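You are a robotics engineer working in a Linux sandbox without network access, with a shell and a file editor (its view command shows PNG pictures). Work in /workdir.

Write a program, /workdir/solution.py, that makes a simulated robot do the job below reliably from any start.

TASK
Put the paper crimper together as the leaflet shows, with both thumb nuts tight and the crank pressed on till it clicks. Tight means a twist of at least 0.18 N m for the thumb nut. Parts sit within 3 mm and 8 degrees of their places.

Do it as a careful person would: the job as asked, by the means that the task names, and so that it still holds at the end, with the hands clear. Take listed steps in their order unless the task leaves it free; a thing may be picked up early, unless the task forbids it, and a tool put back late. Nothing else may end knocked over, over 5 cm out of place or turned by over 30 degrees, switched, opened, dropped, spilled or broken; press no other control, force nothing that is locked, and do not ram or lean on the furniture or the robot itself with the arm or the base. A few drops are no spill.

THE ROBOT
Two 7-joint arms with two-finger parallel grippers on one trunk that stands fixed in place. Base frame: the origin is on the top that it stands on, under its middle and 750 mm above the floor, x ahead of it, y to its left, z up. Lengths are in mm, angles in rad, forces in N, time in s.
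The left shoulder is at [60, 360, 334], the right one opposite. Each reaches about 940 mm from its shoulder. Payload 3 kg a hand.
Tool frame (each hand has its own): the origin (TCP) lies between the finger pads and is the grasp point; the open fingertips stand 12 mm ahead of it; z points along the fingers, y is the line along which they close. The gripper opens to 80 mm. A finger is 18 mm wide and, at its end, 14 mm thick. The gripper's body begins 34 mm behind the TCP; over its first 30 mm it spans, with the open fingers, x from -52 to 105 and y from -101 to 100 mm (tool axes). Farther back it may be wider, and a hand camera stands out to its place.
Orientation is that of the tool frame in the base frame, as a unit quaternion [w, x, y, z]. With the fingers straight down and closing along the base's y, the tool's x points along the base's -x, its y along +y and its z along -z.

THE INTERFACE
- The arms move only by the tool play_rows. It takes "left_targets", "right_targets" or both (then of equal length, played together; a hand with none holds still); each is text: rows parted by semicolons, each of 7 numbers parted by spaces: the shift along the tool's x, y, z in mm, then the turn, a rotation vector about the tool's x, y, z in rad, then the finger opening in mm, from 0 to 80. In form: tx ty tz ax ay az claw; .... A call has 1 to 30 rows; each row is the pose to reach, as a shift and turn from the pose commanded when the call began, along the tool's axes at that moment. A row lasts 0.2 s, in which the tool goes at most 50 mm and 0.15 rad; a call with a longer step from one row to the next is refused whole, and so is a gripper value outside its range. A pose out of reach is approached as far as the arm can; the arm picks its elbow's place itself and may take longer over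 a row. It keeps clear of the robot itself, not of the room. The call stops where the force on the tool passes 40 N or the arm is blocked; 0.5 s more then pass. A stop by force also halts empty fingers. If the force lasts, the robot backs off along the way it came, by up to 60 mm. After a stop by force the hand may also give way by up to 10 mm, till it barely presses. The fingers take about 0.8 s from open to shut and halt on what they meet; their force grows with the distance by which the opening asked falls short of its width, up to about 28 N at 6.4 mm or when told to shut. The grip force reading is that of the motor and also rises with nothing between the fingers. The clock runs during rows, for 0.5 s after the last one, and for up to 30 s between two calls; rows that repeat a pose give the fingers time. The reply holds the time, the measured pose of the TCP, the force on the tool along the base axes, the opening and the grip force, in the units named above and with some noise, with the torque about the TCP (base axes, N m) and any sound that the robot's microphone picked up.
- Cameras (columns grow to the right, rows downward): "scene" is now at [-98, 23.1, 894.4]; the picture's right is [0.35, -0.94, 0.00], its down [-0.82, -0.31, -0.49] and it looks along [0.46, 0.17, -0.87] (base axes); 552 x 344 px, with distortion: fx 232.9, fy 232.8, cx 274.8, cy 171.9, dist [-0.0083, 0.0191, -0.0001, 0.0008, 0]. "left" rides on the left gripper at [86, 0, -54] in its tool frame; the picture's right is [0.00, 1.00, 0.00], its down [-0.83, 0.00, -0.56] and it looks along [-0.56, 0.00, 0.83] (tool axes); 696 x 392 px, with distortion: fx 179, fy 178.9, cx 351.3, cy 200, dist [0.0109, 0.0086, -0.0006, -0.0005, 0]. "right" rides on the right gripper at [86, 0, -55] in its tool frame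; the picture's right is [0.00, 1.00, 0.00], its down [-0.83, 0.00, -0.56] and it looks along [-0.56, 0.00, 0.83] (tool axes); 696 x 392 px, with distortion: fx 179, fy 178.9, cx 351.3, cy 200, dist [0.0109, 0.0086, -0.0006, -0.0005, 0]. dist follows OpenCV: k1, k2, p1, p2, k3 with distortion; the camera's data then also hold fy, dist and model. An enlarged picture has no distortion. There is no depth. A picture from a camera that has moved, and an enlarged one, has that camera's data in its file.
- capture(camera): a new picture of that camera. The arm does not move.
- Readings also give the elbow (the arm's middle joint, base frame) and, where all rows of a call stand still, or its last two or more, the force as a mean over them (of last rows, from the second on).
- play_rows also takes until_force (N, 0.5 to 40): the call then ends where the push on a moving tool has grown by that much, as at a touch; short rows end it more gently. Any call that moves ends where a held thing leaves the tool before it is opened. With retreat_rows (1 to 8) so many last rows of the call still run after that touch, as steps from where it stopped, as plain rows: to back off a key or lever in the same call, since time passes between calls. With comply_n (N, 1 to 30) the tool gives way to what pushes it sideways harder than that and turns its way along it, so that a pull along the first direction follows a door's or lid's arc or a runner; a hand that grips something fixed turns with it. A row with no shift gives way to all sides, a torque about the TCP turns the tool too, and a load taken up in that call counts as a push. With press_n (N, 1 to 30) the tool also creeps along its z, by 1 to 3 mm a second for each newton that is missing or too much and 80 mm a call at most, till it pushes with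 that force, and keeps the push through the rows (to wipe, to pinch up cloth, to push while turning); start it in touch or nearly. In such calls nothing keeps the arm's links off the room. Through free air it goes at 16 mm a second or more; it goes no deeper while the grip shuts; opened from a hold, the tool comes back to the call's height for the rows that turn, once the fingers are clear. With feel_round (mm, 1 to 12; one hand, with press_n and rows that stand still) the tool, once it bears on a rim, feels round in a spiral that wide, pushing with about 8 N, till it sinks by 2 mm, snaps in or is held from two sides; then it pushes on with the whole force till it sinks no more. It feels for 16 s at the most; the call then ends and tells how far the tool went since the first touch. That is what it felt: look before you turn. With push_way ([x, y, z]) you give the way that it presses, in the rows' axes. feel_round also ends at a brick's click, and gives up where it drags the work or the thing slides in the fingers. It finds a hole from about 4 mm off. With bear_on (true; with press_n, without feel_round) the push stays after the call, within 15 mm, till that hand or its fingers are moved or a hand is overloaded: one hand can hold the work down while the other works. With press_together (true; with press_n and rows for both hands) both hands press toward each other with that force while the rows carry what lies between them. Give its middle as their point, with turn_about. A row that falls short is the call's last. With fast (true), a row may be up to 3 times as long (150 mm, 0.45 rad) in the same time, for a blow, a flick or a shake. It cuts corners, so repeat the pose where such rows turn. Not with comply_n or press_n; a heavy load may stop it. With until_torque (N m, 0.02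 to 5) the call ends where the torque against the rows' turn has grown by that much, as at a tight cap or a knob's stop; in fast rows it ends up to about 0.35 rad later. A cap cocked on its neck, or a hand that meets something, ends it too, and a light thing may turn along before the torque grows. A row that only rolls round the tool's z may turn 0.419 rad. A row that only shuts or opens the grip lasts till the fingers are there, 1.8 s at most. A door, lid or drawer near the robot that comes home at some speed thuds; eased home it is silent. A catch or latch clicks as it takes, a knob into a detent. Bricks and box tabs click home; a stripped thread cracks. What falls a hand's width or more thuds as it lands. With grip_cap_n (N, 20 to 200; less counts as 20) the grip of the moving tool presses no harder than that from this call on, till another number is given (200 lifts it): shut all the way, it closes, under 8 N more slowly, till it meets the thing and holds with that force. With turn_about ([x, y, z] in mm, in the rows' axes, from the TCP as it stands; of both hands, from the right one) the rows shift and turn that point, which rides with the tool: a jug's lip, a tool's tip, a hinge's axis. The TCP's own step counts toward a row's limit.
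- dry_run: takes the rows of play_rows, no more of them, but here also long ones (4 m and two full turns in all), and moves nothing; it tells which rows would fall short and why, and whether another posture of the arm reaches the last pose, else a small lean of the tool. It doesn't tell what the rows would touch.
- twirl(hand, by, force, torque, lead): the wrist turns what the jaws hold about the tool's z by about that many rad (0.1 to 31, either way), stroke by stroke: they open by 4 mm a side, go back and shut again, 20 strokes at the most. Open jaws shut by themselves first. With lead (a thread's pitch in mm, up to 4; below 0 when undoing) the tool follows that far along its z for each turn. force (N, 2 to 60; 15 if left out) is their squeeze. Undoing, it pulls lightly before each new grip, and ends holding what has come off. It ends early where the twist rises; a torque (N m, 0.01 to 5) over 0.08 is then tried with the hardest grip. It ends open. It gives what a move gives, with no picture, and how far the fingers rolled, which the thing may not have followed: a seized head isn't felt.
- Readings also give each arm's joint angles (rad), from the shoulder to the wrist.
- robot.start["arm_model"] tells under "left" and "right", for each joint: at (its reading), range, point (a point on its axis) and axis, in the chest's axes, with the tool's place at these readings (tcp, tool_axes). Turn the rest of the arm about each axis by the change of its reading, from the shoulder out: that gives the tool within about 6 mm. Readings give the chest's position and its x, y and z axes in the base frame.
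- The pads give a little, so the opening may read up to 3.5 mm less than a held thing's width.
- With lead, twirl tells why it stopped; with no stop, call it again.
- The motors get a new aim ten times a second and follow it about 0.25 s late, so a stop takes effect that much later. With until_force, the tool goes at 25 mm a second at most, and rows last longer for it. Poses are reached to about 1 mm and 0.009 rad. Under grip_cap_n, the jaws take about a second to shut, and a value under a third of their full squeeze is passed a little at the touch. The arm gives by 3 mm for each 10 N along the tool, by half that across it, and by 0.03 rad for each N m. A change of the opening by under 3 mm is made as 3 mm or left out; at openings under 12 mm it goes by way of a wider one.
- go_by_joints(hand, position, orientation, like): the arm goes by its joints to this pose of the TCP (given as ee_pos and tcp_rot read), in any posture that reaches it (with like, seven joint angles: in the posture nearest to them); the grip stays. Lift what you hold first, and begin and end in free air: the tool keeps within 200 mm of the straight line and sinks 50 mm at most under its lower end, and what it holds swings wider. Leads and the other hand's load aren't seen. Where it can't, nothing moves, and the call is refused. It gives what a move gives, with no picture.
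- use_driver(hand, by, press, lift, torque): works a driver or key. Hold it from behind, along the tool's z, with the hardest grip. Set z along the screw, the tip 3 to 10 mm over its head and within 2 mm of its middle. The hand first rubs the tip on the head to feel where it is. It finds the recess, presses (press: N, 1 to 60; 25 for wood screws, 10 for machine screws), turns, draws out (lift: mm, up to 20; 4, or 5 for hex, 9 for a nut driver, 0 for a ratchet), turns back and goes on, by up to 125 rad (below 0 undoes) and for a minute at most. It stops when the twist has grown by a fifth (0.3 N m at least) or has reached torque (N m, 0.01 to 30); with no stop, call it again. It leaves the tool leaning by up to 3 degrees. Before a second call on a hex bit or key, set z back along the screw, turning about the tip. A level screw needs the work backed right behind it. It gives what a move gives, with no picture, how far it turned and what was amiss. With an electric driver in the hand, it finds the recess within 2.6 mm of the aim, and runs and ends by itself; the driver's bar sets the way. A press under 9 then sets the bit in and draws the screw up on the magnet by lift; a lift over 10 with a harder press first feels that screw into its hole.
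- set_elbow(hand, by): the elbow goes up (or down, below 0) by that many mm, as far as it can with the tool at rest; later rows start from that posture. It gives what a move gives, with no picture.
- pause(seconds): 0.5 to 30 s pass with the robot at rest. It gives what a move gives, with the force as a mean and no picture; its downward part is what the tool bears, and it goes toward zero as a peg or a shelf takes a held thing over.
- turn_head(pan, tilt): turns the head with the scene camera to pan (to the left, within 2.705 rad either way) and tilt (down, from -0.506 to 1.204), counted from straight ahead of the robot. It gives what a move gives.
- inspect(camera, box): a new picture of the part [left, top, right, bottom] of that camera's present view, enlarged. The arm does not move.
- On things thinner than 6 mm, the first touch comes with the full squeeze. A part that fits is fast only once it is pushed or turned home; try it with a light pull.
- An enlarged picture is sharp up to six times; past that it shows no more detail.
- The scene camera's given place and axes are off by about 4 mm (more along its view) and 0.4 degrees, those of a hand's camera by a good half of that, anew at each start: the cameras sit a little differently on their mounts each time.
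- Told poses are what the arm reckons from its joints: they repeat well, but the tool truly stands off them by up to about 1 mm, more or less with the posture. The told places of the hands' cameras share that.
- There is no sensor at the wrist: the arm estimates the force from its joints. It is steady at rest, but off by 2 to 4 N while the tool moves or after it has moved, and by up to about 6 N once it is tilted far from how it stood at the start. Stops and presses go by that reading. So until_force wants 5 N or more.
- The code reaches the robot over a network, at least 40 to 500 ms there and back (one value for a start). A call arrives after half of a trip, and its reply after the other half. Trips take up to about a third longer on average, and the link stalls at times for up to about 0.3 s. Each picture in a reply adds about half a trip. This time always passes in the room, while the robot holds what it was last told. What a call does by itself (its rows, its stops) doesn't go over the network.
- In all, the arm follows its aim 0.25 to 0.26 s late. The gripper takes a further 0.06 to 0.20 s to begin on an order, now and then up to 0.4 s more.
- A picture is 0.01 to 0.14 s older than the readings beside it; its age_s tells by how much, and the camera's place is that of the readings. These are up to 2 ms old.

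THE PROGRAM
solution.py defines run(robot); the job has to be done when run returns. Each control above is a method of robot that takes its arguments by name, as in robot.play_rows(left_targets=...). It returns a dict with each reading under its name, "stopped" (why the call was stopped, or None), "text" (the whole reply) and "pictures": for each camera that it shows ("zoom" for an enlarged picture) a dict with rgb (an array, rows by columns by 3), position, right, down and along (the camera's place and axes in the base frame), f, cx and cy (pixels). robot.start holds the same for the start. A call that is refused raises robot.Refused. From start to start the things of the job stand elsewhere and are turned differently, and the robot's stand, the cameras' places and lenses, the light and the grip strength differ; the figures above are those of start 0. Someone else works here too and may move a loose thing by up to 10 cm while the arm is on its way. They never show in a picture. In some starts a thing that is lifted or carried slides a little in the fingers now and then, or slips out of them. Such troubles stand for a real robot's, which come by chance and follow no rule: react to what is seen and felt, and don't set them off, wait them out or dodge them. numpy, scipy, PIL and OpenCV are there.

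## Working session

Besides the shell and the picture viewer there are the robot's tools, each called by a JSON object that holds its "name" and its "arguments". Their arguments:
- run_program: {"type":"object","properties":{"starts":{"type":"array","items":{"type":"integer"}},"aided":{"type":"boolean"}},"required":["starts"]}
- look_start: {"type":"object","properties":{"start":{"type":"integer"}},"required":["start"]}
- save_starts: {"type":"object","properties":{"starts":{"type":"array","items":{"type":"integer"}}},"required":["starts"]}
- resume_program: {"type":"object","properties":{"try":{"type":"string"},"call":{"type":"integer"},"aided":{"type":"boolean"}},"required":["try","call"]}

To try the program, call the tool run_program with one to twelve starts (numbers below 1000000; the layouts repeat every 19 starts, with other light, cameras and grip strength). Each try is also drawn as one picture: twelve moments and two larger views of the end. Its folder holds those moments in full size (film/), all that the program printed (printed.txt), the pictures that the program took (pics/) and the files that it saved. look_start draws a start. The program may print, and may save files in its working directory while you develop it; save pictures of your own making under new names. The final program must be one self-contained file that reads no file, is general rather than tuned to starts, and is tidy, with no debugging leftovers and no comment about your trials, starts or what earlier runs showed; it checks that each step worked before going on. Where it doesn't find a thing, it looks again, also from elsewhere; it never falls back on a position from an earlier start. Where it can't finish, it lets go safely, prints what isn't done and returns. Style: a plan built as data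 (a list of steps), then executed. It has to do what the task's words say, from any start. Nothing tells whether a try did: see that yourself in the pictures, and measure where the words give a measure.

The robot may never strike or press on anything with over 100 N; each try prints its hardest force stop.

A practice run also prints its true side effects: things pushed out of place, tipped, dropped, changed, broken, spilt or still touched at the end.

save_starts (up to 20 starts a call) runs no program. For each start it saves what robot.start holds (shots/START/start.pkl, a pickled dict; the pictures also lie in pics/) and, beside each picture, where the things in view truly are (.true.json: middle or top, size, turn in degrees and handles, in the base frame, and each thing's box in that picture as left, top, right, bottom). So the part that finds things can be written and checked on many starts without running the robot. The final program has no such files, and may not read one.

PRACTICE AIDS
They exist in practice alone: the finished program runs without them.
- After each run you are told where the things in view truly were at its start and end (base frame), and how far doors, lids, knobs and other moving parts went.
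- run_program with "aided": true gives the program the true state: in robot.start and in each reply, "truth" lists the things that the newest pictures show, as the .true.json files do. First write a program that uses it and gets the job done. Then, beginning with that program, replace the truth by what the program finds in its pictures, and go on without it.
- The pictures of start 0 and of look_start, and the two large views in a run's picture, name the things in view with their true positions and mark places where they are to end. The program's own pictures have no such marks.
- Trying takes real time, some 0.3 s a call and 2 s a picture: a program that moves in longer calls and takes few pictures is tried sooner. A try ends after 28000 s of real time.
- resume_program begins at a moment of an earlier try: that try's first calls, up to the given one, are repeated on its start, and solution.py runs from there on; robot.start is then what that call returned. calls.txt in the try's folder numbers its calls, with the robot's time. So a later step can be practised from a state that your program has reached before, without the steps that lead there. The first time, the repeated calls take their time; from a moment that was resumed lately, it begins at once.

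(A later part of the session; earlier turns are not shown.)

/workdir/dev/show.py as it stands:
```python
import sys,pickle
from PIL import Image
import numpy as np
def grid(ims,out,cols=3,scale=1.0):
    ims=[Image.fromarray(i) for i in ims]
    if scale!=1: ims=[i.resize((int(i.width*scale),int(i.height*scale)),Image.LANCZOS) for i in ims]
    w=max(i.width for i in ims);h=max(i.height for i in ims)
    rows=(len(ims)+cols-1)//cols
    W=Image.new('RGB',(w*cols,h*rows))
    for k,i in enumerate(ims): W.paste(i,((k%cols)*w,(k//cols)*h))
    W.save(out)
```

```bash
cd /workdir; cat src/40_survey.py src/50_arm.py
```

```text
# ---------------------------------------------------------------- finding things on the table

class Thing:
    """`rivals` are other ways in which it may lie; `seat` is its pose on the base, once mounted."""

    def __init__(self, kind, place):
        self.kind, self.shape, self.pose = kind, SHAPES[kind], place
        self.rivals, self.seat = [], None

    def __iter__(self):
        return iter((self.shape, self.pose))

    @property
    def middle(self):
        return carry(self.pose, self.shape.middle)

    @property
    def skin(self):
        return carry(self.pose, self.shape.skin)

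    def neighbours(self, things, gap=50):
        return [other for other in things if other is not self and other.kind != 'leaflet'
                and norm(other.middle - self.middle) < other.shape.radius + self.shape.radius + gap]


def attitudes(tilt, azimuths=(0,), spins=(0,)):
    return [turn('z', a) @ turn('y', tilt) @ turn('z', s) for a in azimuths for s in spins]


def roller_looks(tint, coloured_from):
    standing = attitudes(0, np.arange(3) * TOOTH / 3) + attitudes(12, range(0, 360, 60), (0, 13))
    return [(tint, hulls([(0, 0, 22, coloured_from, 36)]), standing),
            (tint, hulls([(0, 0, 21, 0, 36)]), attitudes(90, range(0, 360, 20)))]


BOARD_LOOKS = [('wood', hulls(boxes=[(-90, 90, -100, 100, 0, 6)]), attitudes(0, range(0, 360, 4)))]

# Colours as log(red / green) and log(blue / green), counted from the table top's.
TINTS = {'table': (0, 0), 'wood': (0.22, -0.18), 'teal': (-0.37, 0.2), 'white': (-0.05, 0.13),
         'pink': (0.42, 0.22), 'brass': (0.19, -0.7)}

# For each kind, in the order of the search: its colour, the coloured pieces, the ways it may rest.
LOOKS = {
    'base': [('teal', SHAPES['base'].hulls[-1:], attitudes(0, range(0, 180, 6)))],
    'leaflet': [('print', hulls(boxes=[(-210, 210, 0, 50, 0, 0)]),
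                 [turn('z', a) @ turn('x', 63) for a in range(-120, -59, 3)])],
    'fittings board': BOARD_LOOKS,
    'roller board': BOARD_LOOKS,
    'bridge': [('teal', SHAPES['bridge'].hulls, attitudes(0, range(0, 180, 6)))],
    'drive roller': roller_looks('pink', 0),
    'idler roller': roller_looks('white', 33),
    'crank': [('pink', SHAPES['crank'].hulls[::4],
               attitudes(90, range(0, 360, 10), (-90, 90)) + attitudes(0, range(0, 360, 20)))],
    'thumb nut': [('brass', SHAPES['thumb nut'].hulls,
                   attitudes(0) + attitudes(35, range(0, 360, 45)) + attitudes(180)
                   + attitudes(90, range(0, 360, 45)))],
    'sleeve': [('white', hulls([(0, 0, 9, 38, 39)]), attitudes(0)),
               ('white', hulls([(0, 0, 7.5, 0, 39)]), attitudes(90, range(0, 180, 12)))],
}


INVENTORY = [*LOOKS, 'thumb nut', 'sleeve']

# Flat things that others may lie on: half their length and width, and their height.
SLABS = {'base': (82.5, 42.5, PLATE_TOP), 'roller board': (90, 100, 6), 'fittings board': (90, 100, 6)}
CRADLE_TOP = 18
WORK_AREA = (60, 540, -440, 500)
MAST_SHADOW = 110


def floor_height(things, points, grow=0.0):
    """The height of the table top, or of a slab on it, under the points."""
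    height = np.zeros(np.shape(points)[:-1])
    for thing in things:
        if thing.kind in SLABS:
            *halves, top = SLABS[thing.kind]
            over = np.abs(carry(inv(thing.pose), points)[..., :2]) < np.add(halves, grow)
            height = np.maximum(height, top * over.all(-1))
    return height


class Survey:
    """Pictures taken from one place, laid flat on the table at 1 mm a pixel and sorted by colour."""

    def __init__(self, views):
        self.views, self.eye = views, views[0].pose[:3, 3]
        x0, x1, y0, y1 = WORK_AREA
        self.corner = np.array([x0, y0])
        ground = np.dstack(np.meshgrid(np.arange(x0, x1), np.arange(y0, y1), [0.0]))
        rgb, central = np.zeros(ground.shape, np.float32), np.full(ground.shape[:2], 0.495)
        for view in views:
            pixels = view.project(ground)
            outward = np.abs(pixels / view.size - 0.5).max(-1)
            better = outward < central
            rgb[better], central[better] = sample(view.rgb, pixels)[better], outward[better]
        shown = (central < 0.495) & (norm(ground, axis=2) > MAST_SHADOW)
        level = np.log(cv2.GaussianBlur(rgb, (0, 0), 0.8) + 8)
        tint = level[..., ::2] - level[..., 1:2]
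        tint -= np.median(tint[shown][::7], 0)
        nearest = np.argmin([((tint - np.float32(t)) ** 2).sum(-1) for t in TINTS.values()], 0)
        self.fields = {name: np.float32(shown * (2 * (nearest == k) - 1))
                       for k, name in enumerate(TINTS)}
        self.fields['print'] = np.max([self.fields[name] for name in ('white', 'teal', 'pink')], 0)

    def flatten(self, points):
        drop = self.eye[2] / np.maximum(self.eye[2] - points[..., 2:], 1)
        return (self.eye + (points - self.eye) * drop)[..., :2] - self.corner

    def share(self, tint, points):
        return sample(self.fields[tint], self.flatten(points)[None]).mean()

    def cover(self, thing):
        """Takes a known thing out of the search; what lies on a slab stays in it."""
        for piece in thing.shape.hulls:
            outline = cv2.convexHull(np.int32(self.flatten(carry(thing.pose, piece)).round()))
            for tint in [LOOKS[thing.kind][0][0]] if thing.kind in SLABS else self.fields:
                cv2.fillConvexPoly(self.fields[tint], outline, 0)
                cv2.polylines(self.fields[tint], [outline], True, 0, 3)

    def seeds(self, tint, size):
        """Places on the table behind the densest patches of a colour."""
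        shrunk = cv2.resize(np.maximum(self.fields[tint], 0), None, fx=0.25, fy=0.25,
                            interpolation=cv2.INTER_AREA)
        near, wide = (cv2.GaussianBlur(shrunk, (0, 0), size / k) for k in (14, 6))
        density = near - wide
        peaks = np.argwhere((density > 0.08) & (density == cv2.dilate(density, np.ones((5, 5)))))
        peaks = sorted(peaks, key=lambda peak: -density[tuple(peak)])
        return [np.r_[4 * peak[::-1] + 1.5 + self.corner, 0] for peak in peaks[:10]]

    def match(self, tint, pieces, T, size):
        """Slides a silhouette over its colour; gives the best match (1 at most) and that pose."""
        outlines = [self.flatten(carry(T, piece)) for piece in pieces]
        grain, roam = max(1, round(size / 55)), 12 + np.ptp(pieces[0], axis=0).max() / 2
        low = np.vstack(outlines).min(0) - 5 * grain
        extent = np.int32((np.vstack(outlines).max(0) - low) / grain + 6)
        inside = np.zeros(extent[::-1], np.uint8)
        for outline in outlines:
            corners = np.int32((outline - low) / grain * 16)
            cv2.fillConvexPoly(inside, cv2.convexHull(corners), 1, shift=4)
        rim = cv2.dilate(inside, np.ones((7, 7))) - inside
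        steps = int(roam / grain)
        window = cv2.warpAffine(self.fields[tint], np.c_[np.eye(2) * grain, low - steps * grain],
                                tuple(extent + 2 * steps), flags=cv2.WARP_INVERSE_MAP)
        stencil = np.float32(inside / inside.sum() - rim / rim.sum()) / 2
        _, score, _, at = cv2.minMaxLoc(cv2.matchTemplate(window, stencil, cv2.TM_CCORR))
        nearer = 1 - carry(T, pieces[0]).mean(0)[2] / self.eye[2]
        return score, shift(*(np.array(at) - steps) * grain * nearer) @ T

    def guesses(self, kind, things):
        """Lists of matches and poses, one list for each patch of the thing's colour."""
        shape = SHAPES[kind]
        for tint, pieces, rests in LOOKS[kind]:
            points = np.vstack(pieces)
            size = np.sqrt(np.prod(np.sort(np.ptp(points, axis=0))[1:]))
            for seed in self.seeds(tint, size):
                floor, matches = floor_height(things, seed), []
                if kind == 'bridge' and floor:
                    floor = CRADLE_TOP
                for R in rests:
                    T = shift(z=floor - carry(R, shape.skin)[:, 2].min()) @ R
                    middle = carry(T, points.mean(0))
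                    behind = seed + (self.eye - seed) * middle[2] / self.eye[2]
                    matches.append(self.match(tint, pieces, pose(behind - middle) @ T, size))
                yield sorted(matches, key=lambda match: -match[0])

    def find(self, kind, things):
        """The likeliest thing of a kind that is not among the known ones, or None."""
        best, found = 0, None
        for matches in sorted(self.guesses(kind, things), key=lambda m: -m[0][0])[:3]:
            for score, T in matches[:10]:
                if score < max(0.3, matches[0][0] - 0.12):
                    break
                thing = Thing(kind, T)
                around = thing.neighbours(things)
                if kind in SLABS or kind == 'leaflet':
                    views, slack, reach = self.views, [4, 4, 0.1, 0.1, 0.1, 4], 6
                else:
                    views = [min(self.views, key=lambda view: np.abs(
                        view.project(thing.middle) / view.size - 0.5).max())]
                    slack, reach = [4, 4, 0.5, 5, 5, 6], 4
                thing.pose = fit(views, thing.shape, T, slack, around, reach)
                edges = support(views, *thing, around)
                if score + edges > 1 and score + 2 * edges > best:
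                    thing.rivals = [inv(thing.pose) @ rival for _, rival in matches[:18]]
                    best, found = score + 2 * edges, thing
        return found

    def pinker_end(self, base):
        """+1 where the base's x axis points to the pink pin, else -1."""
        shares = [self.share('pink', carry(base, ring(x, 0, PLATE_TOP, 12)[:, :3]))
                  for x in (-PIN_X, PIN_X)]
        return 1 if shares[1] > shares[0] else -1


def upright(T):
    return pose(T[:3, 3]) @ turn('z', heading(T))


def locate(views, thing, things):
    """Measures a thing's pose in close views from two sides; tells whether it is there."""
    shape, around = thing.shape, thing.neighbours(things)
    tilt, rivals = (0.1, []) if thing.kind in SLABS else (6, thing.rivals)
    starts = [thing.pose] + [thing.pose @ rival for rival in rivals]
    aside = [pose(step) @ T for step in ring(0, 0, 0, 9, 8)[:, :3] for T in starts[:4]]
    fits = []
    for batch in (starts, aside):
        poses = [fit(views, shape, T, [6, 6, 2, tilt, tilt, 10], around, 5) for T in batch]
        fits += [(support(views, shape, T, around), T) for T in poses]
        share, T = max(fits, key=lambda entry: entry[0])
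        if share > 0.55:
            break
    if share < 0.42:
        return False
    if lean(T) < 2:
        T = fit(views, shape, upright(T), [2, 2, 2, 0.01, 0.01, 5], around, 1)
    elif thing.kind in ('sleeve', 'thumb nut'):
        T = T @ turn('z', np.degrees(np.arctan2(T[2, 1], T[2, 0])))
    thing.pose, thing.rivals = T, []
    return True


# ---------------------------------------------------------------- the robot

class Setback(Exception):
    """Something went wrong that a new look and a new attempt may mend."""


class Link:
    """The robot's controls and its newest readings."""

    def __init__(self, robot):
        self.robot, self.readings = robot, robot.start

    def call(self, control, **arguments):
        try:
            reply = getattr(self.robot, control)(**arguments)
        except self.robot.Refused as refusal:
            raise Setback(f'{control} was refused: {refusal}') from None
        if 'left_ee_pos' in reply:
            self.readings = reply
        return reply


class Camera:
    def __init__(self, link, name):
        picture = link.readings['pictures'][name]
        self.link, self.name = link, name
        self.f, self.centre = picture['f'], np.array([picture['cx'], picture['cy']])
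        self.size = np.array(picture['rgb'].shape[1::-1])
        self.offset, self.mount_error = np.zeros(3), np.eye(4)

    def enlarge(self, place, points, margin):
        """A view that frames the points, with the camera at that place."""
        local = carry(inv(place), points)
        depth = np.maximum(local[:, 2:], 10)
        pixels = self.f * local[:, :2] / depth + self.centre
        spare = margin * self.f / depth.mean()
        low, high = pixels.min(0) - spare, pixels.max(0) + spare
        half = self.size / 2 * np.clip(((high - low) / self.size).max(), 1 / 6, 1)
        middle = np.clip((low + high) / 2, half, self.size - half)
        box = [int(round(edge)) for edge in (*(middle - half), *(middle + half))]
        reply = self.link.call('inspect', camera=self.name, box=box)
        return View(reply['pictures']['zoom'], self.offset, self.mount_error)


JOINT_MARGINS = np.array([0.5, 0.4, 0.5, 0.25, 0.5, 0.4, 0.6])


class Chain:
    """Kinematics of one arm, for many postures at once."""

    def __init__(self, start, side):
        model = start['arm_model'][side]
        chest = pose(start['chest position'], np.array(start['chest axes']).T)
        self.at = np.array(model['at'])
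        self.low, self.high = np.array(model['range']).T
        self.points = carry(chest, model['point'])
        axes = np.array(model['axis']) @ chest[:3, :3].T
        self.axes = axes / norm(axes, axis=1)[:, None]
        self.skews = np.array([np.cross(np.eye(3), axis) for axis in self.axes])
        tool = Rotation.from_matrix(np.array(model['tool_axes']).T).as_matrix()
        self.tool = chest @ pose(model['tcp'], tool)

    def forward(self, q):
        """Tool poses, and a point on each joint's axis and that axis."""
        T = np.tile(np.eye(4), (len(q), 1, 1))
        points, axes = np.empty((2, len(q), 7, 3))
        for i, skew in enumerate(self.skews):
            R = T[:, :3, :3]
            points[:, i], axes[:, i] = R @ self.points[i] + T[:, :3, 3], R @ self.axes[i]
            angle = (q[:, i] - self.at[i])[:, None, None]
            R = R @ (np.eye(3) + np.sin(angle) * skew + (1 - np.cos(angle)) * (skew @ skew))
            T[:, :3, :3], T[:, :3, 3] = R, points[:, i] - R @ self.points[i]
        return T @ self.tool, points, axes

    def solve(self, goals, q, rounds=45):
        """Postures near q that reach the goals, and what share of the margins they keep (or -1)."""
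        middle, half = (self.low + self.high) / 2, (self.high - self.low) / 2
        for left in range(rounds, 0, -1):
            T, points, axes = self.forward(q)
            turns = Rotation.from_matrix(goals[:, :3, :3] @ T[:, :3, :3].transpose(0, 2, 1))
            error = np.c_[(goals - T)[:, :3, 3] / 300, turns.as_rotvec()]
            Jt = np.concatenate([np.cross(axes, T[:, None, :3, 3] - points) / 300, axes], 2)
            J = Jt.transpose(0, 2, 1)
            u = (q - middle) / half
            ease = -0.25 * (left > 6) * (u ** 5 + u * [0, 0, 0.5, 0, 0, 0, 0])
            rest = error[..., None] - J @ ease[..., None]
            step = ease + (Jt @ np.linalg.solve(J @ Jt + 1e-3 * np.eye(6), rest))[..., 0]
            step *= 0.4 / np.maximum(np.abs(step).max(1, keepdims=True), 0.4)
            q = np.clip(q + step, self.low, self.high)
        room = (np.minimum(q - self.low, self.high - q) / JOINT_MARGINS).min(1)
        return q, np.where(np.abs(error).max(1) < 0.004, room, -1.0)



def rows_text(rows):
    return ';'.join(' '.join(f'{value:.4f}' for value in row) for row in rows)


class Arm:
    """One arm, its hand's camera, and the thing that it holds (`load`, at `hold` in the tool frame).

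    Rows count from the pose last commanded, so that pose is kept in `aim`.
    """

    def __init__(self, link, side):
        self.link, self.side = link, side
        self.chain, self.camera = Chain(link.readings, side), Camera(link, side)
        self.mount = inv(self.tool) @ camera_pose(link.readings['pictures'][side])
        self.aim, self.opening = self.tool, 80
        self.load = self.hold = self.taken_from = None

    def read(self, name):
        return self.link.readings[f'{self.side}_{name}']

    @property
    def tool(self):
        w, *xyz = self.read('tcp_rot')
        return pose(self.read('ee_pos') + self.camera.offset,
                    Rotation.from_quat([*xyz, w]).as_matrix())

    @property
    def posture(self):
        return np.array(self.read('joint angles'))

    @property
    def parked(self):
        return np.abs(self.posture - PARKED).max() < 0.35

    def settle(self, reply, aim):
        """Takes in a move's reply; tells whether the move ran to its end."""
        complete = not reply['stopped'] and 'out of reach' not in reply['text']
        lag = untwist(inv(self.tool) @ aim)
        most = np.repeat([0.7, 0.006], 3) * (1 if norm(self.read('ft_force')) < 6 else 10)
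        self.aim = self.tool @ twist(np.clip(lag, -most, most) * complete)
        if self.load:
            self.load.pose = self.tool @ self.hold
            if self.read('width') < 4:
                lost, self.load = self.load, None
                raise Setback(f'the {lost.kind} is no longer in the hand')
        return complete

    def play(self, rows, **options):
        reply = self.link.call('play_rows', **{f'{self.side}_targets': rows_text(rows)}, **options)
        self.opening = rows[-1][6]
        complete = self.settle(reply, self.aim @ twist(np.array(rows[-1][:6])))
        if 'press_n' in options:
            self.aim = self.tool
        return complete

    def move(self, goal, step=45, **options):
        """Goes straight to the goal, by so many mm a row; tells whether it got there."""
        while True:
            way = untwist(inv(self.aim) @ goal)
            angle = 0.41 if norm(way[:5]) < 1e-6 else 0.14
            count = max(1, int(np.ceil(max(norm(way[:3]) / step, norm(way[3:]) / angle))))
            rows = [[*way * k / count, self.opening] for k in range(1, min(count, 30) + 1)]
            if not self.play(rows, **options):
                return False
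            if count <= 30:
                return True

    def can_move(self, goal):
        rows = rows_text([[*untwist(inv(self.aim) @ goal), self.opening]])
        reply = self.link.call('dry_run', **{f'{self.side}_targets': rows})
        return 'would fall short' not in reply['text']

    def roll(self, angle, advance=0.0, **options):
        """Turns about the tool's z and advances along it."""
        count = int(np.ceil(abs(angle) / 0.41))
        return self.play([[0, 0, advance * k / count, 0, 0, angle * k / count, self.opening]
                          for k in range(1, count + 1)], **options)

    def set_fingers(self, opening):
        self.play([[0, 0, 0, 0, 0, 0, opening]] * 2)
        return self.read('width')

    def go(self, posture, goal=None):
        """Goes by the joints to a posture; the goal, if given, is the tool's exact pose there."""
        goal = self.chain.forward(np.array([posture]))[0][0] if goal is None else goal
        *xyz, w = Rotation.from_matrix(goal[:3, :3]).as_quat().tolist()
        reply = self.link.call('go_by_joints', hand=self.side, like=list(map(float, posture)),
                               position=(goal[:3, 3] - self.camera.offset).tolist(),
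                               orientation=[w, *xyz])
        if not self.settle(reply, goal):
            raise Setback(f'the {self.side} arm was stopped on its way')

    def look(self, points, margin):
        view = self.camera.enlarge(self.tool @ self.mount, points, margin)
        view.screens = [(finger_shape(round(self.read('width'), 1)), self.tool)]
        view.screens += [tuple(self.load)] if self.load else []
        return view


def folded(swing, roll=0.0):
    """A posture with the hand high up and near the shoulder."""
    return np.array([swing, -0.6, 0, 2.42, 0, 1.32, roll])


PARKED = folded(-2.3)
```

```bash
cd /workdir; cat src/60_plan.py dev/trace.py dev/build.sh dev/env.py
```

```text
# ---------------------------------------------------------------- choosing ways for the arms

Way = namedtuple('Way', 'cost index goal posture')
NO_WAY = Way(np.inf, None, None, None)
FLOOR_GAP = 1.0


def balls(points, radius):
    return np.c_[points, np.broadcast_to(radius, len(points))]


def limb_balls(chain, postures):
    """Balls that fill the arm from the elbow to the hand, for each posture."""
    tools, joints, _ = chain.forward(postures)
    elbow, wrist = joints[:, 3], joints[:, 4]
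    stem = [tools[:, :3, 3] - back * tools[:, :3, 2] for back in (140, 190, 240)]
    centres = [elbow + (wrist - elbow) * share for share in (0, 0.25, 0.5, 0.75, 1)] + stem
    radii = np.tile([70, 62, 58, 55, 62, 50, 50, 50], (len(postures), 1))
    return np.dstack([np.stack(centres, 1), radii])


def thing_balls(thing):
    if thing.kind in SLABS:
        return balls(thing.skin[thing.shape.skin[:, 2] > SLABS[thing.kind][2] + 1], 0)
    if thing.kind != 'leaflet':
        return balls(thing.skin, 0)
    # What stands behind the leaflet's line is not surveyed, so that line is kept as a wall.
    wall = [(x, 56, z) for x in span(-620, 620, 22) for z in span(0, 200, 22) if abs(x) > 210]
    return np.vstack([balls(thing.skin, 3), balls(carry(upright(thing.pose), wall), 10)])


class Room:
    """What an arm has to keep clear of: the things, the robot's columns and the parked arm."""

    def __init__(self, arm, other, things, shunned):
        self.arm, self.things, self.shunned = arm, things, shunned
        foot = arm.chain.points[0] * [1, 1, 0]
        self.own_column = balls([foot + z * UP for z in span(0, 334, 25)], 96)
        self.balls = np.vstack([
            balls([(0, 0, z) for z in span(0, 850, 30)], 65), self.own_column * [1, -1, 1, 1],
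            limb_balls(other.chain, PARKED[None])[0] + [0, 0, 0, 30],
            *map(thing_balls, things)])

    def floor_gap(self, points):
        low = points[points[:, 2] < points[:, 2].min() + PLATE_TOP]
        return (low[:, 2] - floor_height(self.things, low, grow=1.5)).min()

    def bulk_gap(self, shape, T):
        """The least distance from a shape's boxes and rods to anything but the floor."""
        every = np.vstack([self.balls, self.own_column])
        near = every[norm(every[:, :3] - carry(T, shape.middle), axis=1) - every[:, 3]
                     < shape.radius + 20]
        local, gap = carry(inv(T), near[:, :3]), 20.0
        beyond = [np.maximum(box[0::2] - local, local - box[1::2]) for box in shape.boxes]
        beyond += [np.c_[norm(local[:, :2] - (x, y), axis=1) - radius,
                         np.maximum(foot - local[:, 2], local[:, 2] - top)]
                   for x, y, radius, foot, top in shape.rods]
        for out in beyond:
            distance = norm(np.maximum(out, 0), axis=1) + np.minimum(out.max(1), 0) - near[:, 3]
            gap = distance.min(initial=gap)
        return gap

    def hand_gap(self, T, opening):
        hand = hand_shape(round(opening))
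        if self.floor_gap(carry(T, hand.skin)) < FLOOR_GAP - 0.1:
            return -1.0
        return self.bulk_gap(hand, T)

    def load_gap(self, T):
        if not self.arm.load:
            return 20.0
        shape, place = self.arm.load.shape, T @ self.arm.hold
        return min(self.bulk_gap(shape, place), self.floor_gap(carry(place, shape.skin)))

    def limb_gap(self, posture):
        limb = limb_balls(self.arm.chain, posture[None])[0]
        gaps = cdist(limb[:, :3], self.balls[:, :3]) - limb[:, 3:] - self.balls[:, 3]
        return min(gaps.min(), (limb[:, 2] - limb[:, 3]).min())

    def route_gap(self, postures, opening):
        """The least clearance while the joints turn steadily from posture to posture."""
        steps = np.vstack([np.linspace(a, b, int(np.abs(b - a).max() / 0.08) + 2)
                           for a, b in zip(postures, postures[1:])])
        return min(min(self.hand_gap(T, opening), self.load_gap(T), self.limb_gap(posture))
                   for T, posture in zip(self.arm.chain.forward(steps)[0], steps))

    def postures(self, paths, seeds):
        """For each path and seed: the postures along the path and their room to the joints' ends."""
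        chain, count = self.arm.chain, len(seeds)
        q, postures, rooms = np.tile(seeds, (len(paths), 1)), [], []
        for goals in np.repeat(paths, count, 0).swapaxes(0, 1):
            q, room = chain.solve(goals, q, 14 if postures else 36)
            postures.append(q)
            rooms.append(room)
        return (np.stack(postures, 1).reshape(len(paths), count, -1, 7),
                np.min(rooms, 0).reshape(len(paths), count))

    def best(self, paths, opening, costs=0.0, seeds=None):
        """The easiest of the paths. Each lists tool poses, from the innermost to where it is entered."""
        paths = np.array(paths)
        gaps = np.array([self.path_gap(path, opening) for path in paths])
        costs = costs + 0.25 * np.maximum(8 - gaps, 0) + [5 * self.shuns(path[-1]) for path in paths]
        kept = np.flatnonzero(gaps > 0.7)
        if not len(kept):
            return NO_WAY
        if seeds is None:
            out = paths[kept[0], 0, :3, 3] - self.arm.chain.points[0]
            swing = np.arctan2(out[1], out[0]) * self.arm.chain.axes[0, 2]
            seeds = [[swing, 0, 0, 2.2, twisted, 1, roll]
                     for twisted in (0, -1.5, 1.5) for roll in (-2.6, -0.8, 1)]
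        postures, rooms = self.postures(paths[kept], seeds)
        entry = postures[:, :, -1]
        costs = (costs[kept, None] + 2.5 * np.maximum(1 - rooms, 0)
                 + np.abs(entry) @ [0, 0, 0.2, 0, 0.1, 0, 0]
                 + 0.04 * np.abs(entry - self.arm.posture).max(2))
        costs[rooms < 0.15] = np.inf
        best = NO_WAY
        for at in zip(*np.unravel_index(costs.argsort(None), costs.shape)):
            if costs[at] >= best.cost:
                break
            gap = min(map(self.limb_gap, postures[at]))
            cost = costs[at] + 0.05 * max(25 - gap, 0)
            if gap > 3 and cost < best.cost:
                best = Way(cost, kept[at[0]], paths[kept[at[0]], -1], entry[at])
        return best

    def path_gap(self, path, opening):
        gap = self.load_gap(path[-1])
        for T in path:
            gap = gap if gap <= 0 else min(gap, self.hand_gap(T, opening))
        return gap

    def shuns(self, goal):
        return any(side == self.arm.side and norm(untwist(inv(T) @ goal) * np.repeat([1, 100], 3)) < 35
                   for side, T in self.shunned)

    def over_floor(self, T, opening, most):
        """The tool pose, raised a little if its fingers would touch the floor."""
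        lack = FLOOR_GAP - self.floor_gap(carry(T, hand_shape(round(opening)).skin))
        return shift(z=np.clip(lack, 0, most)) @ T


# ---------------------------------------------------------------- how the parts are held and seated

Grip = namedtuple('Grip', 'tool width cost cant spare', defaults=(0, 3.5))
Grip.__doc__ = """The tool's pose in the part's frame, and the part's width between the fingers.

With a `cant` the hand comes leaning toward one finger, and the part rights itself between the pads.
The grip still holds when the floor keeps the fingers `spare` mm higher.
"""
Part = namedtuple('Part', 'turns spins grips contact guided seat home phase')
Part.__doc__ = """How a kind of part is handled; the heights are those of its foot over the table.

`turns` leave it looking the same, and it may go on turned by any of `spins`. Coming down, it may
first touch at `contact`, can be let go from `guided` on, and is at rest at `seat`; it counts as
placed under `home`. Its x axis then points `phase` degrees from the base's.
"""


def spins(step):
    return [turn('z', angle) for angle in np.arange(0, 359, step)]


def either_way_up(turns, height):
    return turns + [shift(z=height) @ turn('x', 180) @ T for T in turns]


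def grip(point, width, pitch=0, depth=0.0, azimuth=0.0, cant=0, cost=0.0):
    """The tool aims at a point of the part, and its TCP stops `depth` short of it."""
    return Grip(downward(point, azimuth, pitch) @ shift(z=-depth), width,
                cost + (abs(pitch) / 25) ** 0.5 + abs(cant) / 10, cant)


def floor_depth(slant, radius):
    """How short the TCP must stop of a lying cylinder's axis for the fingers to clear the floor."""
    slant = np.radians(slant)
    return max(PAD_TIP + PAD_HALF * np.tan(slant) - (radius - FLOOR_GAP - 0.3) / np.cos(slant), 0)


def side_grip(point, radius, pitch, azimuth=0.0, cost=0.0):
    """Across a cylinder that lies on its side."""
    return grip(point, 2 * radius, pitch, floor_depth(90 - abs(pitch), radius), azimuth, cost=cost)


def flat_grips(point, width, radius, ups, closings):
    """On two flat faces of a part that lies with one of `ups` up: good for moving it elsewhere."""
    return [Grip(pose(point) @ up @ downward((0, 0, 0), closing, slant)
                 @ shift(z=-floor_depth(abs(slant), radius)), width, 1.5 + abs(slant) / 40, spare=7.5)
            for up, closing, slant in product(ups, closings, (0, 25, -15))]


def crank_grips(pitch, azimuth):
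    """On the knob and on the hub of a crank that lies flat; one finger just clears its arm."""
    slant = np.radians(90 - abs(pitch))
    knob = 28 + (PAD_TIP - floor_depth(90 - abs(pitch), 8)) * np.sin(slant) + PAD_HALF * np.cos(slant)
    hub = 17.7 - 5.3 * np.tan(slant) - PAD_HALF / np.cos(slant)
    return [side_grip((35.2, 0, knob), 8, pitch, azimuth),
            side_grip((0, 0, hub), 9, pitch, azimuth, cost=0.3)]


SIDE_PITCHES = (65, 78, 90, -45, -60, -75)
BETWEEN_TEETH = 90 + TOOTH / 2
FLAT = [turn('x', 90), turn('x', -90)]
ROLLER_GRIPS = ([grip((0, 0, 33), 46, p, min(1 + abs(p) / 5, 6), BETWEEN_TEETH, cant)
                 for p in (0, 18, -18, 27, -27, -36) for cant in (0, 10, -10)]
                + [side_grip((0, 0, 22), 23, p, BETWEEN_TEETH) for p in SIDE_PITCHES])
SLEEVE_GRIPS = ([grip((0, 0, 33 - abs(p) / 8), 18, p) for p in (0, 25, -25)]
                + [side_grip((0, 0, 27), 9, p) for p in SIDE_PITCHES]
                + flat_grips((0, 0, 19.5), 39, 9, [turn('y', 90)], [90]))
BRIDGE_GRIPS = [grip((0, 0, 4), 28, p, 10.5, cant=cant) for p in (0, 15, -15) for cant in (0, 10, -10)]
NUT_GRIPS = [grip((0, 0, 9.5), 27, p, 7.5) for p in (0, 18, -18, 35, -35, *SIDE_PITCHES)]
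CRANK_GRIPS = ([grip((0, 0, 24), 18, azimuth=a) for a in (0, 180)]
               + [held_by for p in SIDE_PITCHES for a in (90, -90) for held_by in crank_grips(p, a)]
               + flat_grips((0, 0, 13), 26, 9, FLAT, (0, 180))
               + flat_grips((35.2, 0, 33.2), 29.5, 8, FLAT, (0, 180))
               + flat_grips((16.5, 0, 22), 51, 8, FLAT, (90, -90)))

PARTS = {
    'idler roller': Part(spins(TOOTH), spins(TOOTH), ROLLER_GRIPS, 35, 27, 16.1, 17.5, 0),
    'drive roller': Part(spins(TOOTH), spins(TOOTH), ROLLER_GRIPS, 52.1, 27, 16.1, 17.5, TOOTH / 2),
    'sleeve': Part(either_way_up(spins(15), 39), spins(15), SLEEVE_GRIPS, 75, 60, 15.5, 17, 0),
    'bridge': Part(either_way_up(spins(180), 8), spins(180), BRIDGE_GRIPS, 79.3, 60, 54.5, 56, 0),
    'thumb nut': Part(spins(15), spins(15), NUT_GRIPS, 75, 72, 70.7, 72.5, 0),
    'crank': Part(spins(360), spins(TOOTH), CRANK_GRIPS, 79.3, 75.5, 65.3, 77, TOOTH / 2),
}
FINGER_PLAY = 7
CARRY_HEIGHT = 100


def way_to_pick(room, thing, held_by):
    """The way to take a thing with a grip, the tool's pose at the grasp, and the thing's."""
    opening = held_by.width + FINGER_PLAY
    places = [thing.pose @ T for T in PARTS[thing.kind].turns]
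    places = [T for T in places if (T @ held_by.tool)[2, 2] < -0.5 and abs((T @ held_by.tool)[2, 1]) < 0.3]
    grasps = [room.over_floor(T @ held_by.tool @ turn('x', held_by.cant), opening, held_by.spare)
              for T in places]
    paths = [[T, shift(z=35) @ T, shift(z=CARRY_HEIGHT) @ T, T @ shift(z=-35), T @ shift(z=-95)]
             for T in grasps]
    raised = [(G - T @ held_by.tool)[2, 3] for G, T in zip(grasps, places)]
    way = room.best(paths, opening, 0.15 * np.array(raised)) if paths else NO_WAY
    return (way, None, None) if way is NO_WAY else (way, grasps[way.index], places[way.index])


def way_to_seat(room, kind, hold, width, seats):
    """The way to lower a held part onto one of its seats, and the part's pose when it is let go."""
    part, opening, tool = PARTS[kind], width + FINGER_PLAY, inv(hold)
    most, best = part.guided - part.seat, (NO_WAY, None)
    for least in span(0, most, 15) if most > 15 else [0]:
        if best[0].cost < 0.04 * least + 0.5:
            break
        drops = [next((drop for drop in span(least, most, 3)
                       if room.hand_gap(shift(z=drop) @ seat @ tool, opening) > 1.5), most)
                 for seat in seats]
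        releases = [shift(z=drop) @ seat for drop, seat in zip(drops, seats)]
        paths = [[T @ tool, T @ tool @ shift(z=-25),
                  *(shift(z=share * (CARRY_HEIGHT - T[2, 3])) @ T @ tool for share in (0.5, 1))]
                 for T in releases]
        way = room.best(paths, opening, 0.04 * np.array(drops))
        if way.cost < best[0].cost:
            best = way, releases[way.index]
    return best


def resting_places(room, thing, attitudes):
    """Poses of a thing on the freest spots, for each attitude turned every way."""
    spots = np.array([(x, y, 0) for x in span(170, 350, 15) for y in span(-260, 260, 15)])
    spots[:, 2] = floor_height(room.things, spots, -thing.shape.radius - 5)
    spots = spots[(spots[:, 2] == floor_height(room.things, spots, thing.shape.radius + 5))
                  & (spots[:, 2] < PLATE_TOP)]
    freedom = (cdist(spots, room.balls[:, :3]) - room.balls[:, 3]).min(1)
    for _ in range(4):
        spot = spots[freedom.argmax()]
        freedom[norm(spots - spot, axis=1) < 60] = -1
        for R in (spin @ pose(rotation=T[:3, :3]) for T in attitudes for spin in spins(45)):
            foot = np.r_[carry(R, thing.shape.middle)[:2], carry(R, thing.shape.skin)[:, 2].min() - 0.5]
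            if room.bulk_gap(thing.shape, pose(spot - foot) @ R) > 5:
                yield pose(spot - foot) @ R


def way_to_look(room, point, rolls, height=100):
    """The way to hover over a point with room for the rolls, in degrees, of the hand."""
    pitches = np.repeat([0, 20, -20], 12)
    hovers = [downward(point, 30 * k, pitch) @ shift(z=-height) for k, pitch in enumerate(pitches)]
    paths = [[T @ turn('z', roll) for roll in (*rolls[::-1], 0)] for T in hovers]
    return room.best(paths, 70, np.abs(pitches) / 20)


# ======== development trace ========
import pickle, time, traceback
np.set_printoptions(precision=2, suppress=True, linewidth=220)
RESUME = None
STOP_AFTER = None
_T = dict(n=0, pic=0, clock=0, truth=[], log=open('trace.txt', 'w'), views=[])
def _log(*a): print(*a, file=_T['log'], flush=True)
def _show(T): return '%s lean %.1f yaw %.1f' % (T[:3, 3], lean(T), heading(T))
_TN = {'base': 'crimper base', 'leaflet': 'crimper leaflet', 'bridge': 'bridge plate', 'sleeve': 'spacer sleeve'}
def _true(th):
    c = [t for t in _T['truth'] if t['name'] == _TN.get(th.kind, th.kind)]
    if not c: return ''
    t = min(c, key=lambda t: norm(th.middle - t['centre']))
    return 'mid %s TRUE %s yaw %s tilt %s' % (th.middle.round(1), t['centre'], t.get('yaw'), t.get('tilt'))
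_call = Link.call
def _traced(self, control, **kw):
    args = {k: (('%d rows ..' % (v.count(';') + 1)) + ' '.join('%g' % round(float(x), 2) for x in v.split(';')[-1].split()) if isinstance(v, str) and k.endswith('targets') else np.round(v, 2).tolist() if isinstance(v, list) else v) for k, v in kw.items() if k not in ('orientation', 'box')}
    try: r = _call(self, control, **kw)
    except Setback as e:
        _log('   REFUSED', control, args, str(e)[:300]); raise
    _T['n'] += 1
    if r.get('truth'): _T['truth'] = r['truth']
    if control == 'inspect': _T['last'] = r['pictures']['zoom']; return r
    side = kw.get('hand') or ('left' if 'left_targets' in kw else 'right' if 'right_targets' in kw else _T.get('side', 'left')); _T['side'] = side
    notes = [x[:260] for x in r['text'].split('\n') if not x.startswith(('left_', 'right_', 'chest', 'clock', 'head', 'left joints', 'right joints', 'stops so far'))]
    if 'left_ee_pos' in r:
        _T['clock'] = r['clock']
        _log('   %d t%.0f %s' % (_T['n'], r['clock'], control[:4]), ' '.join('%s=%s' % (k[:7], v) for k, v in args.items() if k != 'hand'), '->', side[0], r[side + '_ee_pos'], 'F', r[side + '_ft_force'], 'Tz', r[side + '_torque'][2], 'w', r[side + '_width'], notes or '')
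    else: _log('   %d %s' % (_T['n'], control), [n[:200] for n in notes] if control == 'dry_run' and 'short' in r['text'] else '')
    return r
Link.call = _traced
def _save(name, views, items, around=()):
    _T['pic'] += 1; ims = []
    for v in views:
        img = v.rgb.copy()
        for (shape, T), col in zip(items, [(0, 255, 0), (0, 255, 255), (255, 0, 255), (255, 255, 0)] * 9):
            for u in v.seen(shape, T, around)[1]: cv2.circle(img, tuple(int(round(x * 16)) for x in u), 12, col, -1, cv2.LINE_AA, 4)
        ims.append(cv2.resize(img, views[0].rgb.shape[1::-1]))
    img = np.hstack(ims) if len(ims) < 4 else np.vstack([np.hstack(ims[:3]), np.hstack(ims[3:6])])
    f = 'o%03d_%s' % (_T['pic'], name.replace(' ', '_')); cv2.imwrite(f + '.jpg', img[:, :, ::-1], [1, 85])
    return f
def _keep(f, views, **more):
    pickle.dump(dict(views=[dict(png=cv2.imencode('.jpg', v.rgb, [1, 97])[1], pose=v.pose, told=v.told, f=v.f, centre=v.centre, screens=[(next((k for k, s in SHAPES.items() if s is sh), None) or -2 * sh.boxes[1][3], T) for sh, T in v.screens]) for v in views], **more), open(f + '.pkl', 'wb'))
_locate = locate
def locate(views, thing, things):
    before = thing.pose; rivals = thing.rivals; t0 = time.process_time(); ok = _locate(views, thing, things); around = thing.neighbours(things)
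    f = _save(thing.kind, views, [tuple(thing)], around); _keep(f, views, kind=thing.kind, before=before, rivals=rivals, after=thing.pose, around=[(t.kind, t.pose) for t in around])
    b = _T['job'].base
    _log(' LOCATE', f, ok, _show(thing.pose), 'moved', (thing.pose - before)[:3, 3], 'sup %.2f' % support(views, *thing, around), _true(thing), 'onbase %s' % _show(inv(b.pose) @ thing.pose) if b and thing is not b and norm(thing.middle - b.middle) < 110 and thing.pose[2, 3] > 14 else '', '%.1fs' % (time.process_time() - t0))
    return ok
_hold = Job.measure_hold
def _mh(self, arm):
    H = arm.hold; look = arm.look; got = []
    arm.look = lambda *a: got.append(look(*a)) or got[-1]
    try: _hold(self, arm)
    finally:
        del arm.look
        if got:
            f = _save('held', got, [tuple(arm.load)]); _keep(f, got, kind=arm.load.kind, before=arm.tool @ H, after=arm.load.pose, tool=arm.tool)
            m = arm.load.shape.middle
            _log(' HOLD', f, 'shift', carry(arm.hold, m) - carry(H, m), 'turn', np.degrees(untwist(arm.hold @ inv(H))[3:]), 'sup %.2f' % support(got, *arm.load), _show(arm.load.pose), _true(arm.load))
Job.measure_hold = _mh
_stock = Job.take_stock
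def _ts(self, views, former):
    _stock(self, views, former); f = _save('survey', views, [tuple(t) for t in self.things]); _keep(f, views)
    _log(' STOCK', f, 'missing', self.missing())
    for t in self.things: _log('     ', t.kind, _show(t.pose), _true(t))
Job.take_stock = _ts
_choose = Job.choose_grasp
def _cg(self, thing, x):
    t0 = time.process_time(); g = _choose(self, thing, x)
    _log(' GRASP', thing.kind, g and (g.arm.side, 'grip', [i for i, h in enumerate(PARTS[thing.kind].grips) if h is g.grip], 'w', g.grip.width, 'cant', g.grip.cant, 'cost %.1f' % g.cost, 'direct', bool(g.direct), str(g.tool[:3, 3]), str(g.tool[:3, 2])), '%.1fs' % (time.process_time() - t0))
    return g
Job.choose_grasp = _cg
def _state(job):
    th = lambda t: (t.kind, t.pose, t.rivals, t.seat)
    return dict(start=_T['start'], n=_T['n'], base=job.base and th(job.base), loose=[th(t) for t in job.loose], mounted=[th(t) for t in job.mounted], scene=job.scene.offset,
                arms={s: (a.camera.offset, a.camera.mount_error, a.aim, a.opening) for s, a in job.arms.items()})
class _Shell:
    def __init__(s, robot, start): s._r, s.start = robot, start
    def __getattr__(s, k): return getattr(s._r, k)
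_persist = Job.persist
def _p(self, name, action, arguments):
    k = [p[0] for p in PLAN].index(name)
    if k < _T.get('first', 0): return True
    _log('STEP', k, name, 'call', _T['n'], 't', _T['clock']); pickle.dump(dict(_state(self), step=k), open('state_%02d.pkl' % k, 'wb'))
    ok = _persist(self, name, action, arguments)
    if STOP_AFTER == k: raise SystemExit
    return ok
Job.persist = _p
_sinit = Setback.__init__
def _si(self, *a): _log(' SETBACK', *a); Exception.__init__(self, *a)
Setback.__init__ = _si
_init = Job.__init__
def _i(self, robot):
    _T['job'] = self
    if not RESUME: _T['start'] = robot.start; return _init(self, robot)
    st = pickle.load(open(RESUME, 'rb')); _T['start'] = st['start']; _init(self, _Shell(robot, st['start'])); self.link.readings = robot.start
    def th(d):
        t = Thing(d[0], d[1]); t.rivals, t.seat = d[2:]; return t
    self.base = st['base'] and th(st['base']); self.loose = [th(d) for d in st['loose']]; self.mounted = [th(d) for d in st['mounted']]; self.scene.offset = st['scene']
    for s, a in self.arms.items(): a.camera.offset, a.camera.mount_error, a.aim, a.opening = st['arms'][s]
    if 'left_ee_pos' not in robot.start: self.link.readings = robot.pause(seconds=0.5); st['n'] += 1
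    _T['n'], _T['first'] = st['n'], st['step']
Job.__init__ = _i
_run = run
def run(robot):
    try: _run(robot)
    except SystemExit: pass
    except Exception: _log(traceback.format_exc()); print(traceback.format_exc()[-700:])
    _log('END', _T['n'], _T['clock']); print('end at', _T['clock'])
#!/bin/sh
# build.sh final | build.sh [resume-state] [stop-after-step]
cd /workdir
cat src/*.py > solution.py
[ "$1" = final ] && exit 0
cat dev/trace.py >> solution.py
[ -n "$1" ] && [ "$1" != - ] && sed -i "s#^RESUME = None#RESUME = '/workdir/$1'#" solution.py
[ -n "$2" ] && sed -i "s#^STOP_AFTER = None#STOP_AFTER = $2#" solution.py
python3 -m py_compile solution.py && wc -l solution.py
import pickle,sys,glob,time
sys.path.insert(0,"/workdir/dev")
for f in sorted(glob.glob('/workdir/src/[1-7]*.py')): exec(open(f).read())
from show import grid
np.set_printoptions(precision=2,suppress=True,linewidth=200)
def show(T): return '%s lean %.2f yaw %.2f'%(T[:3,3],lean(T),heading(T))
def draw(view,items,around=()):
    img=view.rgb.copy()
    for (shape,T),col in zip(items,[(0,255,0),(0,255,255),(255,0,255),(255,255,0)]*9):
        for u in view.seen(shape,T,around)[1]: cv2.circle(img,tuple(int(round(v*16)) for v in u),14,col,-1,cv2.LINE_AA,4)
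    return img
```

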